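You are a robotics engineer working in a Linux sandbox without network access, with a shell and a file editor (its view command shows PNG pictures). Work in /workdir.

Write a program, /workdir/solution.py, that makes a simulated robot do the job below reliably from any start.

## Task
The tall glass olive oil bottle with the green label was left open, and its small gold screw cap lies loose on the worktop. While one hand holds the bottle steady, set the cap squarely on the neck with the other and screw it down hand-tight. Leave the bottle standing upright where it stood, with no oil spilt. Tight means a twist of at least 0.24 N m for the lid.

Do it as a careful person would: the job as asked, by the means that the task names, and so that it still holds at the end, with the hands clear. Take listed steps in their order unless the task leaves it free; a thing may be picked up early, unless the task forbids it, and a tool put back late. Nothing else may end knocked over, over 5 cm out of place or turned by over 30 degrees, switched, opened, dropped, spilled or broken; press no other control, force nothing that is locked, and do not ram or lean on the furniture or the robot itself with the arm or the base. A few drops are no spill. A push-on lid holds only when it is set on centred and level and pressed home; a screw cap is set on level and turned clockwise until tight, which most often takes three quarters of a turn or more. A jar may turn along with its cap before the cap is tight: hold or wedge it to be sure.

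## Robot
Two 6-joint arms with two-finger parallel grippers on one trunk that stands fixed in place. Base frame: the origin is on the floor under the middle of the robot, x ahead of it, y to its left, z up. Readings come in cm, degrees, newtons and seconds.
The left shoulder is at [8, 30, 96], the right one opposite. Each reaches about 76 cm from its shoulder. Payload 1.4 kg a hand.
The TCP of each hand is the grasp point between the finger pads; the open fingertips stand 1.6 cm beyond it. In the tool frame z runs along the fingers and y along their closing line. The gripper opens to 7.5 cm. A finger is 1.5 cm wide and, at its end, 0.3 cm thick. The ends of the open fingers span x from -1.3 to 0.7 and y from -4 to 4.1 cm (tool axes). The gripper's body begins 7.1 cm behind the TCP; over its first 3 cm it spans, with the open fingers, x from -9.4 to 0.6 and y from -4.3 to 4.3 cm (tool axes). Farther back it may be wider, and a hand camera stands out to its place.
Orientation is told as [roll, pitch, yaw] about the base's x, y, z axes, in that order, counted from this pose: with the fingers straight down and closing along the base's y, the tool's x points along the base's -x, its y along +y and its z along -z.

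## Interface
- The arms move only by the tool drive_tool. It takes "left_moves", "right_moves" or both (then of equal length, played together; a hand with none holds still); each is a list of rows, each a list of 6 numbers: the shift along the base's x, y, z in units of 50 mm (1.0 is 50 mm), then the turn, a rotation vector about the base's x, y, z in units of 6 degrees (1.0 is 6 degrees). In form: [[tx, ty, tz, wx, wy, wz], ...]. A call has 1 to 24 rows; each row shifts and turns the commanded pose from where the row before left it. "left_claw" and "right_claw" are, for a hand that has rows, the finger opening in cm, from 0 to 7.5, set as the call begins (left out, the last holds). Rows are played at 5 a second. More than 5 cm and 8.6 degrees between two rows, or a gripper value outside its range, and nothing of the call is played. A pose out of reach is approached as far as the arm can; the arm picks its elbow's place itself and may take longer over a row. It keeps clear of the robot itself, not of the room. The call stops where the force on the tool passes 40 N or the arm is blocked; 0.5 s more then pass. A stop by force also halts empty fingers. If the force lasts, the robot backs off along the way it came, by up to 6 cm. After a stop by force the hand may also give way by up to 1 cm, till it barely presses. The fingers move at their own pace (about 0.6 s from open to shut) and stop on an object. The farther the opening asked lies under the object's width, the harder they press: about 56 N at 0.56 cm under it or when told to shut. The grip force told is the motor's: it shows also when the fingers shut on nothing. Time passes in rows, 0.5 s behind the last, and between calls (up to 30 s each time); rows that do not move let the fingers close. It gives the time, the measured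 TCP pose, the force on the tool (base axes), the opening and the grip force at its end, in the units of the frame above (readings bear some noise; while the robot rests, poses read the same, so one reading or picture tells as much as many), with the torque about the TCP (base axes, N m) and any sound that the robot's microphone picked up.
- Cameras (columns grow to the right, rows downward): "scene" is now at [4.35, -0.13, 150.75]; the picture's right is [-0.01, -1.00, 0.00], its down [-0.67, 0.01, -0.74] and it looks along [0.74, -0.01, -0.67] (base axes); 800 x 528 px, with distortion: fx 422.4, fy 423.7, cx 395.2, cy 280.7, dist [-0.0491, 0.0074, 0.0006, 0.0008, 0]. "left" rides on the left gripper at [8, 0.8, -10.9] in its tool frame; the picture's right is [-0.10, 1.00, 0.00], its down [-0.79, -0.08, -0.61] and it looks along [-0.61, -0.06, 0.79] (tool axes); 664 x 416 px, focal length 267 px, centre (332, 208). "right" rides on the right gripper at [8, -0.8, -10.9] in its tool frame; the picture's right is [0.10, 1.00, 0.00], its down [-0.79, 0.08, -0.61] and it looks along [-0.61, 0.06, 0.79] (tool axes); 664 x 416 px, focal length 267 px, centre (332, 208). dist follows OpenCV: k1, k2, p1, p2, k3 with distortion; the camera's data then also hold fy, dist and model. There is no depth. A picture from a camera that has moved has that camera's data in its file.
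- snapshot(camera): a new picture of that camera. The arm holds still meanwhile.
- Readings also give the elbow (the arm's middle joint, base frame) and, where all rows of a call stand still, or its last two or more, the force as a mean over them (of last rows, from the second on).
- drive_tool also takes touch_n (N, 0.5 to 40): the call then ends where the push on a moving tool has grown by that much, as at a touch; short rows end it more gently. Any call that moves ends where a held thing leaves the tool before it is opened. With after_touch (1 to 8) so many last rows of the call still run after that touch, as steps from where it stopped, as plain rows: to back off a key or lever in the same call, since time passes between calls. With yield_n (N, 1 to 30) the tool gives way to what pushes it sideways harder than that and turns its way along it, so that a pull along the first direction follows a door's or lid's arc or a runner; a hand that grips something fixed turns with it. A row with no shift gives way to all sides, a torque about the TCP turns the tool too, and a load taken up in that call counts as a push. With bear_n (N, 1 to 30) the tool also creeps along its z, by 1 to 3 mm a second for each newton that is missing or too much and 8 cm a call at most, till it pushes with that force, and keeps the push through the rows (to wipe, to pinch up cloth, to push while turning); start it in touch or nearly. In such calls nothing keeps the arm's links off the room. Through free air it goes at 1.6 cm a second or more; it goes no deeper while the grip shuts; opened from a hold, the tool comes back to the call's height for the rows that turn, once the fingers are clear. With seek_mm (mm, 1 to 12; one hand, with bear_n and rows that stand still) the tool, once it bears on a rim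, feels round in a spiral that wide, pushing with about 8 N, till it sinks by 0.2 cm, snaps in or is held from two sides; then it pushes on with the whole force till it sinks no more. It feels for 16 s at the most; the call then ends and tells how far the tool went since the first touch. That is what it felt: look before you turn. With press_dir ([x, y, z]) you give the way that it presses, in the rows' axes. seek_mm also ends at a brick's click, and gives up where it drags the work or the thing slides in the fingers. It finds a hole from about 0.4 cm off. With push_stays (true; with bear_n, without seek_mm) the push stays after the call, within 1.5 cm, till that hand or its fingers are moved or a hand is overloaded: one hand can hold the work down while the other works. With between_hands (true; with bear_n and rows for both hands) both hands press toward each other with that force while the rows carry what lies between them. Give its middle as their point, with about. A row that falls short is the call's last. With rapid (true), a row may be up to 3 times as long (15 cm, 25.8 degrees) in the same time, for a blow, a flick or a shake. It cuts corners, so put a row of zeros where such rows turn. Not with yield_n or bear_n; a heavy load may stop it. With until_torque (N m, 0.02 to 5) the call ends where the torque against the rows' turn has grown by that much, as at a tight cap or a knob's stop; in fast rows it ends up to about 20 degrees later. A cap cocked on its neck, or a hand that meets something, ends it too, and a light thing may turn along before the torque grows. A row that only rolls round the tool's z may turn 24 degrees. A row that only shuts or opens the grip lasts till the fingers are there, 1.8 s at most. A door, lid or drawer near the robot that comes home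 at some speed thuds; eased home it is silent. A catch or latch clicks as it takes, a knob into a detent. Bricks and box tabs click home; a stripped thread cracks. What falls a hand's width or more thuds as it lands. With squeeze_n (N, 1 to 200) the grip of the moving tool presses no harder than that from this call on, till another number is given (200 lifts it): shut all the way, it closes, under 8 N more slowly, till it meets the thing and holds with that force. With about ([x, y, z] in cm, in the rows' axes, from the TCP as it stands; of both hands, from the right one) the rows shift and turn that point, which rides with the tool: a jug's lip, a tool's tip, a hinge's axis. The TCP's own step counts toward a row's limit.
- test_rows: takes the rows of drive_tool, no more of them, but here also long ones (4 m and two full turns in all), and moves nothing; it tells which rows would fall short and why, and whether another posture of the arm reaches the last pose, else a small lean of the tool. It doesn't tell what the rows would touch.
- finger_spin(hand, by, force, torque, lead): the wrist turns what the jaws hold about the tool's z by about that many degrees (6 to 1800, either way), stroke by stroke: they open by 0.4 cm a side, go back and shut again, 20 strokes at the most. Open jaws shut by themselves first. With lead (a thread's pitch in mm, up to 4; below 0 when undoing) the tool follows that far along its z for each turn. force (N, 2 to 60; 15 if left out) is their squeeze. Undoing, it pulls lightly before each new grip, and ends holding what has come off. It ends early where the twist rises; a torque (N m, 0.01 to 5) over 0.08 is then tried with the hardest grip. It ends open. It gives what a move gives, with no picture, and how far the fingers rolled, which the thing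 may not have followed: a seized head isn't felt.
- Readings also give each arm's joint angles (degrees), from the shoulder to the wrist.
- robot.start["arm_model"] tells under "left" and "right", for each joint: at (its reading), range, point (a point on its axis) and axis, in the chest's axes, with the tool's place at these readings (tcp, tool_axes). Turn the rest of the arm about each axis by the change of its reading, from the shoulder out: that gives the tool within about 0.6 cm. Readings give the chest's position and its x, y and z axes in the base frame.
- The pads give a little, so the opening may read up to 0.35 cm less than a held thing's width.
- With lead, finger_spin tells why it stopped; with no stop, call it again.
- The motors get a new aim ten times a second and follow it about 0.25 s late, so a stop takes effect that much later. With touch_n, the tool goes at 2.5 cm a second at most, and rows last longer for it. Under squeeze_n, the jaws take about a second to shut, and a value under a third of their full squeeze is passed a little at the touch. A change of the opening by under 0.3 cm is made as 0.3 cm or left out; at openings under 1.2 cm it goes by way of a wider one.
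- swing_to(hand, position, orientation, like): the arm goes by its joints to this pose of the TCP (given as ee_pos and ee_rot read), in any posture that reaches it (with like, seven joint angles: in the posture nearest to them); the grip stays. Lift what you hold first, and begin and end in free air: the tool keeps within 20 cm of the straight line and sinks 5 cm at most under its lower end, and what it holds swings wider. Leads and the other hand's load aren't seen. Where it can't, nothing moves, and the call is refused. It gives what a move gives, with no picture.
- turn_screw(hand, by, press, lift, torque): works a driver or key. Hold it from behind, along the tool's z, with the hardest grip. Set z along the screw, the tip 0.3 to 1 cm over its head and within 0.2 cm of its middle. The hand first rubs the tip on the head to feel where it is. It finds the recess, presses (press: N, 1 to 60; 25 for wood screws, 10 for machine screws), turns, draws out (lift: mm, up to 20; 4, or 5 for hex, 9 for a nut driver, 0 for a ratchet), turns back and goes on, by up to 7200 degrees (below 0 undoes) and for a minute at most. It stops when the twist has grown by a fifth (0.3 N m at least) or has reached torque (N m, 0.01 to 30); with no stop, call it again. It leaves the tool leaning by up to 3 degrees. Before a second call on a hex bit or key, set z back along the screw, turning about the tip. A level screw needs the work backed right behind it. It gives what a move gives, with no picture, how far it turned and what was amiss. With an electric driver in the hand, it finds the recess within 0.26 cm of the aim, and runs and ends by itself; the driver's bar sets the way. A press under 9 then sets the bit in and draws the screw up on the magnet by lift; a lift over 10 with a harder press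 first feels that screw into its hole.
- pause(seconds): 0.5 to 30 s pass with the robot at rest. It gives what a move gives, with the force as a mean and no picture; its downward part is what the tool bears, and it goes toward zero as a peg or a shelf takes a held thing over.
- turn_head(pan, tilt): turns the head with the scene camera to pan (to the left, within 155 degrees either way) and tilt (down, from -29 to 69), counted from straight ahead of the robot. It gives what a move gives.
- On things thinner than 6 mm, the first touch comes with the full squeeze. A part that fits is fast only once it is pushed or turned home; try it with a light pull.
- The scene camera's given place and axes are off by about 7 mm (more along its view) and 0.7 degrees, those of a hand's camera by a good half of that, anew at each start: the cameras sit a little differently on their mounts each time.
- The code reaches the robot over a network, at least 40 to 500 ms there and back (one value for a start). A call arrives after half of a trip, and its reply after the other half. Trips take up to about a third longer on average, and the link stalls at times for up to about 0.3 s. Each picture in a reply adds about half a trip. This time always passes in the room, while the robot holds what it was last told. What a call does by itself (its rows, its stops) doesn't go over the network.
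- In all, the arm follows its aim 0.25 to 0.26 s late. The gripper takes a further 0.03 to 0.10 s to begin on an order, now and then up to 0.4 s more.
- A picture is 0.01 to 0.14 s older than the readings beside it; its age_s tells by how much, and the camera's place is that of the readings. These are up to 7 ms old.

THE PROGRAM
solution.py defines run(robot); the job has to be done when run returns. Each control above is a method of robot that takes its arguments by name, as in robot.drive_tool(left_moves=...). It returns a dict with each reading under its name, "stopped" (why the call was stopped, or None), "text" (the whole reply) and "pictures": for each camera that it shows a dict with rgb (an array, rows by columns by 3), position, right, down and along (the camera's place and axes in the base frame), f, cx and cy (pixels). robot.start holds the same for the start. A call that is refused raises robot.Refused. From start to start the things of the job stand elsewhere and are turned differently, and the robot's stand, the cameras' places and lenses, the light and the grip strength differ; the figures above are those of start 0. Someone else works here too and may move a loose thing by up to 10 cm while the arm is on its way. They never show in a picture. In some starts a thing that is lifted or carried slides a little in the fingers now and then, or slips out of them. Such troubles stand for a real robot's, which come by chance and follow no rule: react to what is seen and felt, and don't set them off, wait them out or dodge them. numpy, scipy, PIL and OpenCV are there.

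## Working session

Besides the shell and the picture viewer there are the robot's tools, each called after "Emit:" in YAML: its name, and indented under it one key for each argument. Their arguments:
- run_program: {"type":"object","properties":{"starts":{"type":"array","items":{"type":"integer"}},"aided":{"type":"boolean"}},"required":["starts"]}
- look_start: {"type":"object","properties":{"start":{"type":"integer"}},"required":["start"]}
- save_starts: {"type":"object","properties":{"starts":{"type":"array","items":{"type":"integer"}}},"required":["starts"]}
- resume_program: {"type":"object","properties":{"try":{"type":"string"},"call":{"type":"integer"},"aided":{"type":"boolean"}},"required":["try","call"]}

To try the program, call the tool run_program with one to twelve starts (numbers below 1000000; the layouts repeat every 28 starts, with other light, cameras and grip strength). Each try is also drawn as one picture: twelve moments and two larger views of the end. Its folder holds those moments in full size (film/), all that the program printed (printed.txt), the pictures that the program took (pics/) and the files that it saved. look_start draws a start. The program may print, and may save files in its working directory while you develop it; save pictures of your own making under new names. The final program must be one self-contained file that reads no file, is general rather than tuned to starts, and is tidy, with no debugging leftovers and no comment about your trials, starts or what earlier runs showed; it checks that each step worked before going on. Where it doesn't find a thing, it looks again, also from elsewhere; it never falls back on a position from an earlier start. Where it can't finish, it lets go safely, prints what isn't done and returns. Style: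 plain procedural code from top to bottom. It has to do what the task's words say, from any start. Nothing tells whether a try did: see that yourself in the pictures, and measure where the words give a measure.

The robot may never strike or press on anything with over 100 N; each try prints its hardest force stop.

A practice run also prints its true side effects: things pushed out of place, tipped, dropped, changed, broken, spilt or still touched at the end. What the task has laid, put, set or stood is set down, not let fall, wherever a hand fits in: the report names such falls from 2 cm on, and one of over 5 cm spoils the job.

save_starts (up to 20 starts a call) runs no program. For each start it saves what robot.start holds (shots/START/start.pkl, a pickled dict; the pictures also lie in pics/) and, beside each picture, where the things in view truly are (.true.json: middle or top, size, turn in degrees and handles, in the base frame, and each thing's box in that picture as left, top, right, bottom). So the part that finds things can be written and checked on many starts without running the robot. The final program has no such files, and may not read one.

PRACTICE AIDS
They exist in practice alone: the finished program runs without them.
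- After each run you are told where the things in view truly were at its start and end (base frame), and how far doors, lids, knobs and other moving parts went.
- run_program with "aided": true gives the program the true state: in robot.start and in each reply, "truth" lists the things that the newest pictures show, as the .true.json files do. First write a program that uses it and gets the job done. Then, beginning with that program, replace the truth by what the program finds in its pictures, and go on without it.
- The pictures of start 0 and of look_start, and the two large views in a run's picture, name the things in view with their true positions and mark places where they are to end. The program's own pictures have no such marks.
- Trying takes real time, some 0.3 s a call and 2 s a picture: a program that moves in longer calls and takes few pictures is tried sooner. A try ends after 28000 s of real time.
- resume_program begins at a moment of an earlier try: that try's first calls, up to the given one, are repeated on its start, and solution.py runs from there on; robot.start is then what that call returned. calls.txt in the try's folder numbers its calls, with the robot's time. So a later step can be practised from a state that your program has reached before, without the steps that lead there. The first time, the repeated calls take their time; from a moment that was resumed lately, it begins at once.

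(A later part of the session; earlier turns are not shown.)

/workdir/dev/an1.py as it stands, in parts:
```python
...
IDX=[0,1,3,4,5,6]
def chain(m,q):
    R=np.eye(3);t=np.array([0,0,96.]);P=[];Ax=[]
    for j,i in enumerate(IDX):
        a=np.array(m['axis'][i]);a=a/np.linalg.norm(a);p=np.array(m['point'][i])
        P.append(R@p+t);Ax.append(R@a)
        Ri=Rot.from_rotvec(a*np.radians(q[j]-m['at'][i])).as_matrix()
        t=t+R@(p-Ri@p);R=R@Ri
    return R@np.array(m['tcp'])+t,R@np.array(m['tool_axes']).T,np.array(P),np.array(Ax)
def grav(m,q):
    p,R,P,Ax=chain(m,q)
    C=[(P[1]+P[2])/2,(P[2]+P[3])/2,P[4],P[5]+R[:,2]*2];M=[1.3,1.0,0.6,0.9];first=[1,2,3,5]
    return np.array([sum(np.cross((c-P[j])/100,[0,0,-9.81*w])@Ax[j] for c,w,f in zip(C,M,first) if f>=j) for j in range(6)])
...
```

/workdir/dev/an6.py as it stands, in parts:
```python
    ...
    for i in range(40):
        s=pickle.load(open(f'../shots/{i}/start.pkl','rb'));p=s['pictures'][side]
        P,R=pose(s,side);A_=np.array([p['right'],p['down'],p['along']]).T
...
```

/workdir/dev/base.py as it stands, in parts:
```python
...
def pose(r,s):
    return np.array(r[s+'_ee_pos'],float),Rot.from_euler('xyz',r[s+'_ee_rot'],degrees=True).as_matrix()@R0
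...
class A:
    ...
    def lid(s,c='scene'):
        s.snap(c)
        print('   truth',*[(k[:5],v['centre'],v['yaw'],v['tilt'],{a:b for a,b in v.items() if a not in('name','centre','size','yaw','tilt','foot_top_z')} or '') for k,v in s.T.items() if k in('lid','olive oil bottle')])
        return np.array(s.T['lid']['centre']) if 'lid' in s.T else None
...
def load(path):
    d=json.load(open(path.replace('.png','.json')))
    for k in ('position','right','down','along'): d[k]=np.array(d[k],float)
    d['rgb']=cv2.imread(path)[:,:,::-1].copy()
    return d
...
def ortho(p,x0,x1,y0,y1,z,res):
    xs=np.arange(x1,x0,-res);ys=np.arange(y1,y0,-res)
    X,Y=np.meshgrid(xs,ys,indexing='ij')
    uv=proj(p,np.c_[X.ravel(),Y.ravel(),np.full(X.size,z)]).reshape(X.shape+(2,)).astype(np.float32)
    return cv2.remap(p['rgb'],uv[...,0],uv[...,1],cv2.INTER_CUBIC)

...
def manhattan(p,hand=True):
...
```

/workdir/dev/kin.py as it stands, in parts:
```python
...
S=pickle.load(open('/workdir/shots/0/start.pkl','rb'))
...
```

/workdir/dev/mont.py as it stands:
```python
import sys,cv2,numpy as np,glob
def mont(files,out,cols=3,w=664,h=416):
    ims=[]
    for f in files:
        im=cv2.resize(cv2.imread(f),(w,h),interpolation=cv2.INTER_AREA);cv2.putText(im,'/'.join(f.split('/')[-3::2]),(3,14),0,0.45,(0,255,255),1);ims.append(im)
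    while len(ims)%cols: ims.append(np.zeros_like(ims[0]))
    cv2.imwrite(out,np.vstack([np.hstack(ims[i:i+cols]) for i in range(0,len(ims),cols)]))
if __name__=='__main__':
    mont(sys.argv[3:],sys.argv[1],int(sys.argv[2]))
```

View /workdir/start0/pics/000_scene.png

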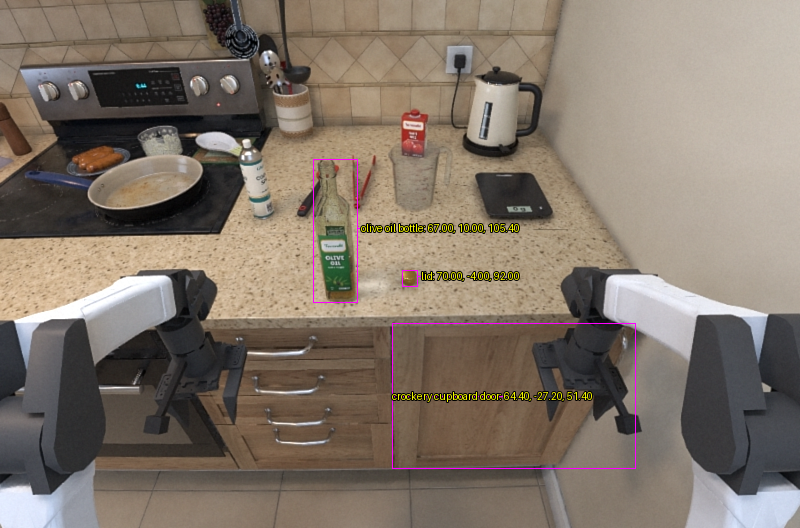

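```bash
cd /workdir; cat dev/kin.py; python3 -c "
import pickle
s=pickle.load(open('shots/0/start.pkl','rb'))
print(s.keys()); import pprint; pprint.pprint(s['arm_model'],width=200)
print({k:(v if k!='rgb' else v.shape) for k,v in s['pictures']['scene'].items()})
"; ls runs/005_start11/pics | head -80
```

```text
import numpy as np, pickle
from scipy.spatial.transform import Rotation as Rot
from scipy.optimize import least_squares
R0=np.diag([-1.,1,-1])
def hand(yaw,tilt,roll=0):
    return Rot.from_euler('z',yaw,degrees=True).as_matrix()@Rot.from_euler('y',tilt-90,degrees=True).as_matrix()@R0@Rot.from_euler('z',roll,degrees=True).as_matrix()
S=pickle.load(open('/workdir/shots/0/start.pkl','rb'))
def fk(side,q,S=S):
    m=S['arm_model'][side]
    R=np.eye(3);t=np.zeros(3);pts=[]
    for i in range(7):
        a=np.array(m['axis'][i]);p=np.array(m['point'][i])
        pts.append(R@p+t+[0,0,96])
        if not a.any(): continue
        Ri=Rot.from_rotvec(a/np.linalg.norm(a)*np.radians(q[i]-m['at'][i])).as_matrix()
        t=t+R@(p-Ri@p);R=R@Ri
    return R@np.array(m['tcp'])+t+[0,0,96],R@np.array(m['tool_axes']).T,pts
def ik(side,p,R):
    m=S['arm_model'][side];idx=[0,1,3,4,5,6]
    lo=np.array(m['range'])[idx,0];hi=np.array(m['range'])[idx,1];lo[2]=14
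    def f(x):
        q=np.zeros(7);q[idx]=x
        P,RR,_=fk(side,q)
        return np.r_[P-p,Rot.from_matrix(RR@R.T).as_rotvec()*30]
    r=least_squares(f,[15,40,60,0,90,0],bounds=(lo,hi))
    return r.x,np.linalg.norm(r.fun)
def stretch(side,p,R):
    s=1 if side=='left' else -1
    w5=np.array(p)-16.75*R[:,2]-4.4*R[:,0]
    d=w5[:2]-[6,30*s];u=np.r_[d/np.linalg.norm(d),0]
    z=R[:,2];n=np.cross([0,0,1],u)
    zp=z-(z@n)*n;zp/=np.linalg.norm(zp)
    w4=w5-7.32*zp
    return np.linalg.norm(w4-np.r_[[6,30*s],96]-2*u)
dict_keys(['stopped', 'text', 'time', 'left_ee_pos', 'left_ee_rot', 'left_ft_force', 'left_wrist_torque', 'left_grip_width', 'left_finger_force', 'left_joint angles', 'left_elbow', 'right_ee_pos', 'right_ee_rot', 'right_ft_force', 'right_wrist_torque', 'right_grip_width', 'right_finger_force', 'right_joint angles', 'right_elbow', 'chest position', 'chest axes', 'head pan, tilt', 'pictures', 'arm_model'])
{'left': {'at': [-0.24, 26.61, 0.0, 93.15, 59.65, 90.41, -0.26],
          'axis': [[0.0, 0.0, -1.0], [-0.0042, 1.0, 0.0], [0.0, 0.0, 0.0], [-0.0042, 1.0, 0.0], [-0.0042, 1.0, 0.0], [0.9999, 0.0042, 0.0104], [-0.0103, -0.0072, 0.9999]],
          'point': [[6.0, 30.0, -4.09], [8.0, 30.01, 0.0], [8.0, 30.01, 0.0], [19.82, 30.06, 23.6], [44.07, 30.16, 16.65], [48.1, 30.18, 9.29], [44.18, 30.19, 5.72]],
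          'range': [[-148.0, 173.0], [-88.0, 118.0], [0.0, 0.0], [2.0, 175.0], [-88.0, 88.0], [2.0, 178.0], [-118.0, 118.0]],
          'slides': [False, False, False, False, False, False, False],
          'tcp': [39.92, 30.28, -7.42],
          'tool_axes': [[-0.9999, 0.0004, -0.0103], [0.0003, 1.0, 0.0072], [0.0103, 0.0072, -0.9999]]},
 'right': {'at': [-0.29, 26.82, 0.0, 93.25, 59.75, 90.33, -0.32],
           'axis': [[0.0, 0.0, 1.0], [0.0051, 1.0, 0.0], [0.0, 0.0, 0.0], [0.0051, 1.0, 0.0], [0.0051, 1.0, 0.0], [-1.0, 0.0051, -0.0032], [0.0031, -0.0057, -1.0]],
           'point': [[6.0, -30.0, -4.09], [8.0, -30.01, 0.0], [8.0, -30.01, 0.0], [19.91, -30.07, 23.56], [44.12, -30.19, 16.48], [48.09, -30.21, 9.09], [44.15, -30.21, 5.55]],
           'range': [[-148.0, 173.0], [-88.0, 118.0], [0.0, 0.0], [2.0, 175.0], [-88.0, 88.0], [2.0, 178.0], [-118.0, 118.0]],
           'slides': [False, False, False, False, False, False, False],
           'tcp': [39.8, -30.29, -7.57],
           'tool_axes': [[-1.0, -0.0005, -0.0031], [-0.0005, 1.0, -0.0057], [0.0031, -0.0057, -1.0]]}}
{'position': array([ 4.3500e+00, -1.3000e-01,  1.5075e+02]), 'right': array([-0.0141, -0.9999,  0.    ]), 'down': array([-0.6722,  0.0095, -0.7403]), 'along': array([ 0.7402, -0.0104, -0.6723]), 'f': 422.4, 'cx': 395.2, 'cy': 280.7, 'fy': 423.7, 'dist': array([-0.0491,  0.0074,  0.0006,  0.0008,  0.    ]), 'model': 'radial', 'age_s': 0.025, 'rgb': (528, 800, 3)}
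000_left.json
000_left.png
000_right.json
000_right.png
000_scene.json
000_scene.png
002_left.json
002_left.png
003_right.json
003_right.png
006_left.json
006_left.png
007_right.json
007_right.png
009_right.json
009_right.png
011_right.json
011_right.png
014_right.json
014_right.png
017_right.json
017_right.png
019_right.json
019_right.png
021_right.json
021_right.png
024_right.json
024_right.png
026_right.json
026_right.png
028_right.json
028_right.png
031_right.json
031_right.png
033_right.json
033_right.png
035_right.json
035_right.png
038_right.json
038_right.png
040_right.json
040_right.png
042_right.json
042_right.png
045_right.json
045_right.png
048_right.json
048_right.png
050_right.json
050_right.png
054_left.json
054_left.png
056_left.json
056_left.png
059_left.json
059_left.png
061_left.json
061_left.png
063_left.json
063_left.png
066_left.json
066_left.png
068_left.json
068_left.png
071_left.json
071_left.png
```

```bash
cd /workdir/dev; cat > an7.py <<'E'
from an1 import *
def jac(m,q):
    p,R,P,Ax=chain(m,q)
    return p,R,np.vstack([np.cross(Ax,p-P).T,Ax.T])
def ikq(m,p,R,q):
    q=q.copy()
    for i in range(20):
        p0,R0_,J=jac(m,q);e=np.r_[p-p0,Rot.from_matrix(R@R0_.T).as_rotvec()]
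        q+=np.degrees(np.linalg.solve(J,e)).clip(-10,10)
    return q
for st in (11,2,17):
    L=pickle.load(open(f'../runs/005_start{st}/log.pkl','rb'));S=L[0]['r']
    for side in ('right','left'):
        m=S['arm_model'][side];X=[];T=[];D=[];prev=np.array(S[side+'_joint angles'])[IDX];G=[];QE=[]
        for e in L:
            if e['kind']!='move' or side not in e['sides']: continue
            r=e['r'];qr=np.array(r[side+'_joint angles'])[IDX];p,R=pose(r,side)
            q=ikq(m,p,R,qr);qc=ikq(m,*e['cmd'][side],qr);QE.append(q-qr)
            _,_,J=jac(m,q);J[:3]/=100
            tau=J.T@np.r_[r[side+'_ft_force'],r[side+'_wrist_torque']]
            X.append(qc-q);T.append(tau);D.append(q-prev);prev=q;G.append(grav(m,q))
            if st==11: print(e['tag'],side[0],'dq',D[-1].round(0),'err',X[-1],'tau',tau,[k for k in r if 'reach' in k] and 'OOR' or '')
        X=np.array(X);T=np.array(T)
        print(st,side,'kp',[round(-np.polyfit(np.radians(X[:,j]),T[:,j],1)[0],1) for j in range(6)],'qe',np.std(QE,0),np.mean(QE,0))
E
python3 an7.py
```

```text
up r dq [  3. -27.  -4.  12.   1.   4.] err [ 0.38 -0.5  -0.53  0.45  0.26  0.34] tau [ 0.29  0.84  1.39  0.56 -0.16 -0.03] 
fw r dq [ 15.  13.  -6. -37.  -1.  -4.] err [ 0.5   0.3  -0.31 -0.69  0.08  0.07] tau [-0.19  1.25  2.47  1.71  0.07  0.1 ] 
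near r dq [  1.  32. -20. -17.   0.   0.] err [ 0.32  0.86 -0.49 -0.97  0.25  0.24] tau [ 0.42  0.53  2.14  1.81 -0.11  0.02] 
over r dq [-0.  0.  3. -8. -0. -0.] err [-0.1   0.56  0.76 -0.72 -0.07 -0.1 ] tau [ 0.69 -1.4  -2.37 -1.51 -0.14  0.03] 
dn r dq [ 0.  1.  4. -6.  0. -0.] err [-0.13  1.45  0.83 -0.18 -0.22 -0.01] tau [ 0.24 -2.4  -1.54 -0.56  0.01  0.  ] 
close r dq [-0.  0.  0. -0.  0. -0.] err [ 0.04  1.34  0.74  0.12 -0.31  0.23] tau [ 0.5  -0.46  0.67  0.61 -0.06 -0.  ] 
lift r dq [ 0. -0. -8. 12. -0. -0.] err [-0.   -1.31  0.21 -0.2  -0.18  0.28] tau [ 0.24  1.89  2.08  1.18 -0.04 -0.02] 
p r dq [  1. -12.   5.   5.  -0.   0.] err [ 0.21 -1.35  0.9  -0.15 -0.01  0.23] tau [-0.08  0.67 -0.38 -0.63 -0.    0.  ] 
p r dq [  1. -12.  34. -42.   0.   0.] err [ 0.23 -0.93  0.64 -0.91 -0.12  0.02] tau [-0.71  0.57 -0.95 -0.43  0.22 -0.06] 
p r dq [  0.   1.  11. -29.  -0.  -0.] err [ 0.16  0.84  0.52 -1.05  0.01  0.03] tau [ 0.19 -1.19 -1.12 -0.49 -0.05  0.01] 
p r dq [ -9.  -2. -19.  27. -34.   0.] err [-0.26 -0.13 -0.6   0.32 -0.41 -0.13] tau [ 0.07  0.86  0.9   0.36 -0.03 -0.03] 
p r dq [18. -1.  0. -0. 68. -0.] err [ 0.26  0.57 -0.76  0.4   0.31 -0.12] tau [-0.89  0.18  1.77  0.8   0.7  -0.13] 
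p r dq [  0.   1. -24.  23.   0.   0.] err [ 0.21  0.66 -0.5   0.76  0.26 -0.13] tau [-1.2   0.43  1.79  1.11  0.77 -0.12] 
p r dq [ -9.  -4.   6.  -1. -34.  -0.] err [-0.25 -0.71  0.26  0.01 -0.2   0.23] tau [-0.14  0.13 -1.5  -1.08  0.06  0.02] 
p r dq [ -9.   4.  -7.   2. -34.  -0.] err [-0.23  0.23  0.19 -0.51 -0.29  0.23] tau [ 0.82  1.1   2.38  1.44 -0.67  0.16] 
p r dq [ 13. -12.  -2.  35.  34.   0.] err [ 0.2  -1.04 -0.37  0.61  0.04  0.21] tau [-0.67  1.14 -0.06 -0.64  0.18 -0.11] 
p r dq [-3. -1.  1. -0. -3. 24.] err [-0.14 -0.61  0.34 -0.43 -0.2   0.41] tau [ 1.04 -0.07 -0.05  0.01 -0.31  0.04] 
p r dq [  6.  -0.   0.  -0.   5. -47.] err [ 0.24 -0.39 -0.15 -0.1   0.24 -0.21] tau [-0.37  0.35  0.59  0.4   0.1   0.03] 
p r dq [-14.   1.   5.  12.  -2.  24.] err [-0.41  0.43  0.48  0.19 -0.68  0.1 ] tau [ 0.28  0.03  0.89  0.84 -0.04 -0.01] 
p r dq [  9.  -9.  21. -61.  -1.   0.] err [ 0.26  0.94 -0.19 -0.05 -0.04 -0.28] tau [ 0.06 -1.74 -1.53 -0.68 -0.01  0.01] 
away r dq [-18. -26.  29.  28.   5.   2.] err [-0.48 -0.42  0.56  0.04 -0.55 -0.21] tau [ 0.4  -0.25 -0.89 -0.65 -0.15  0.06] 
11 right kp [np.float64(56.2), np.float64(46.6), np.float64(94.8), np.float64(-2.2), np.float64(-29.9), np.float64(-2.7)] qe [0.03 0.04 0.06 0.06 0.06 0.03] [-0.02 -0.01  0.01 -0.02 -0.02 -0.01]
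up l dq [  4. -27.  -4.  12.   1.   4.] err [ 0.21 -0.35 -0.42 -0.01  0.32  0.47] tau [-0.2   0.41  0.11 -0.25  0.08 -0.08] 
fw l dq [ 20.  -5.   9. -40.  -1.  -3.] err [-0.13 -0.19  0.5  -0.5  -0.45 -0.46] tau [-0.49  0.11  0.76  0.67  0.19 -0.01] 
l l dq [  0.   4.  15. -35.  -0.  -0.] err [-0.28  0.21  0.55 -0.07 -0.28 -0.31] tau [-0.13 -1.2  -1.25 -0.53 -0.02 -0.04] 
l l dq [ 10.  14.   8. -37.  25.   2.] err [-0.01  0.57  0.43 -0.32 -0.08 -0.12] tau [-0.51 -1.15 -0.74 -0.36  0.17 -0.12] 
l l dq [-11. -14. -15.  31. -25.  -2.] err [-0.05 -0.88 -0.18  0.38 -0.29 -0.47] tau [ 0.48  1.07  1.27  0.58 -0.14  0.06] 
l l dq [ -0.   7. -17.   4.  -0.  -0.] err [ 0.09  0.56 -1.05  0.97  0.03 -0.09] tau [ 0.39  1.3   3.03  1.76 -0.08  0.03] 
l l dq [  0.  15. -19.  -1.   0.  -0.] err [ 0.07  0.91 -0.72  0.21  0.01 -0.07] tau [ 0.78 -1.31 -0.61 -0.16 -0.19  0.03] 
l l dq [10.  6. -8.  1. 34. -3.] err [ 0.12  0.69 -0.99  0.74  0.36 -0.28] tau [-0.72  0.59  1.79  1.13  0.7  -0.15] 
l l dq [-19.   0.  -1.   0. -68.   7.] err [-0.15  0.37 -0.46  0.67 -0.23 -0.03] tau [ 0.5   0.14  1.65  1.1  -0.74  0.16] 
l l dq [ 9. -5.  7.  0. 34. -3.] err [ 0.17 -1.06  0.89 -0.64  0.4  -0.41] tau [-0.11  0.05 -0.75 -0.55  0.01 -0.  ] 
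11 left kp [np.float64(12.9), np.float64(28.8), np.float64(80.4), np.float64(-67.0), np.float64(-27.9), np.float64(1.4)] qe [0.03 0.04 0.06 0.05 0.04 0.03] [ 0.01 -0.   -0.    0.   -0.   -0.02]
2 right kp [np.float64(66.9), np.float64(44.8), np.float64(118.5), np.float64(-8.9), np.float64(-12.0), np.float64(-0.6)] qe [0.04 0.03 0.06 0.08 0.04 0.05] [ 0.01 -0.01  0.02  0.01  0.01  0.02]
2 left kp [np.float64(127.4), np.float64(45.8), np.float64(128.3), np.float64(-27.7), np.float64(-36.1), np.float64(-3.1)] qe [0.04 0.01 0.05 0.07 0.06 0.03] [ 0.    0.02 -0.04  0.    0.01  0.  ]
17 right kp [np.float64(106.6), np.float64(11.8), np.float64(0.6), np.float64(4.9), np.float64(-21.5), np.float64(-0.3)] qe [0.03 0.04 0.07 0.07 0.06 0.04] [-0.02 -0.01  0.01 -0.02 -0.01  0.01]
17 left kp [np.float64(55.7), np.float64(28.8), np.float64(62.2), np.float64(-31.8), np.float64(-13.8), np.float64(9.1)] qe [0.04 0.04 0.07 0.09 0.05 0.02] [-0.    0.01 -0.03  0.01  0.   -0.01]
```

```bash
cd /workdir; python3 dev/mont.py /tmp/a.png 3 runs/005_start11/pics/{006_left,007_right,011_right,017_right,026_right,054_left,056_left,061_left,063_left}.png; python3 -c "
import cv2;print(cv2.imread('/tmp/a.png').shape)"
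```

```text
(1248, 1992, 3)
```

View /tmp/a.png

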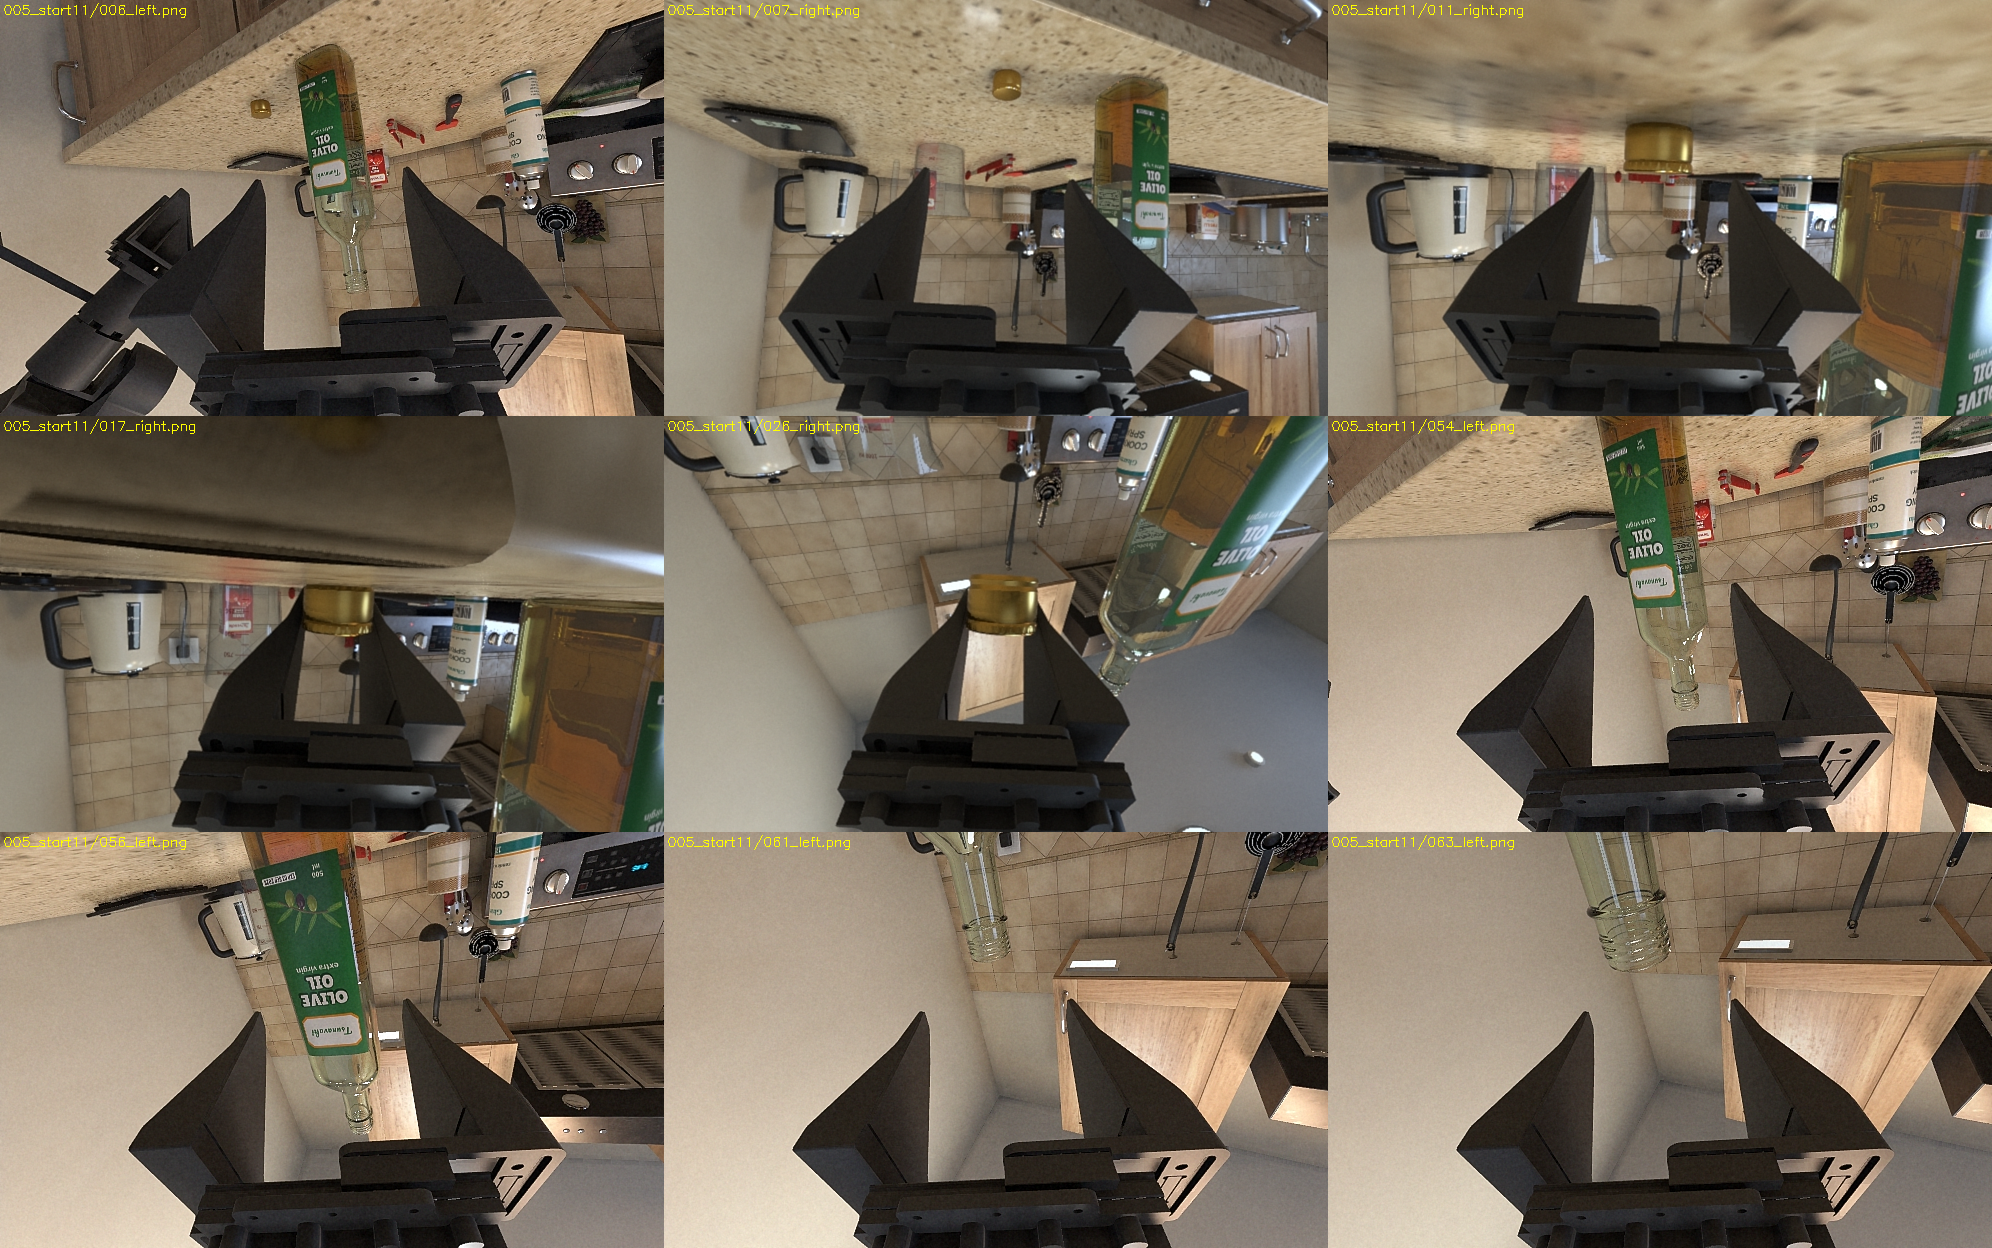

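```bash
cd /workdir/dev; cat > an8.py <<'E'
from base import *
tiles=[]
def corr(p,hand_):
    R,sd,_=manhattan(p,hand_);q=dict(p)
    for k in('right','down','along'): q[k]=R@p[k]
    return q
for i in range(0,28):
    s=pickle.load(open(f'../shots/{i}/start.pkl','rb'));p=corr(s['pictures']['scene'],False)
    T=json.load(open(f'../shots/{i}/pics/000_scene.true.json'));T=T.get('things',T) if isinstance(T,dict) else T
    T={x['name']:x for x in T};b=T['olive oil bottle']['centre']
    im=ortho(p,b[0]-17,b[0]+7,b[1]-24,b[1]+2,91,0.1).copy();cv2.line(im,(0,140),(20,140),(255,0,0));cv2.putText(im,str(i),(5,15),0,0.5,(0,0,255))
    tiles.append(im[:240,:260])
cv2.imwrite('/tmp/a.png',np.vstack([np.hstack(tiles[k:k+7]) for k in range(0,28,7)])[:,:,::-1])
E
python3 an8.py
```

```text
(no output)
```

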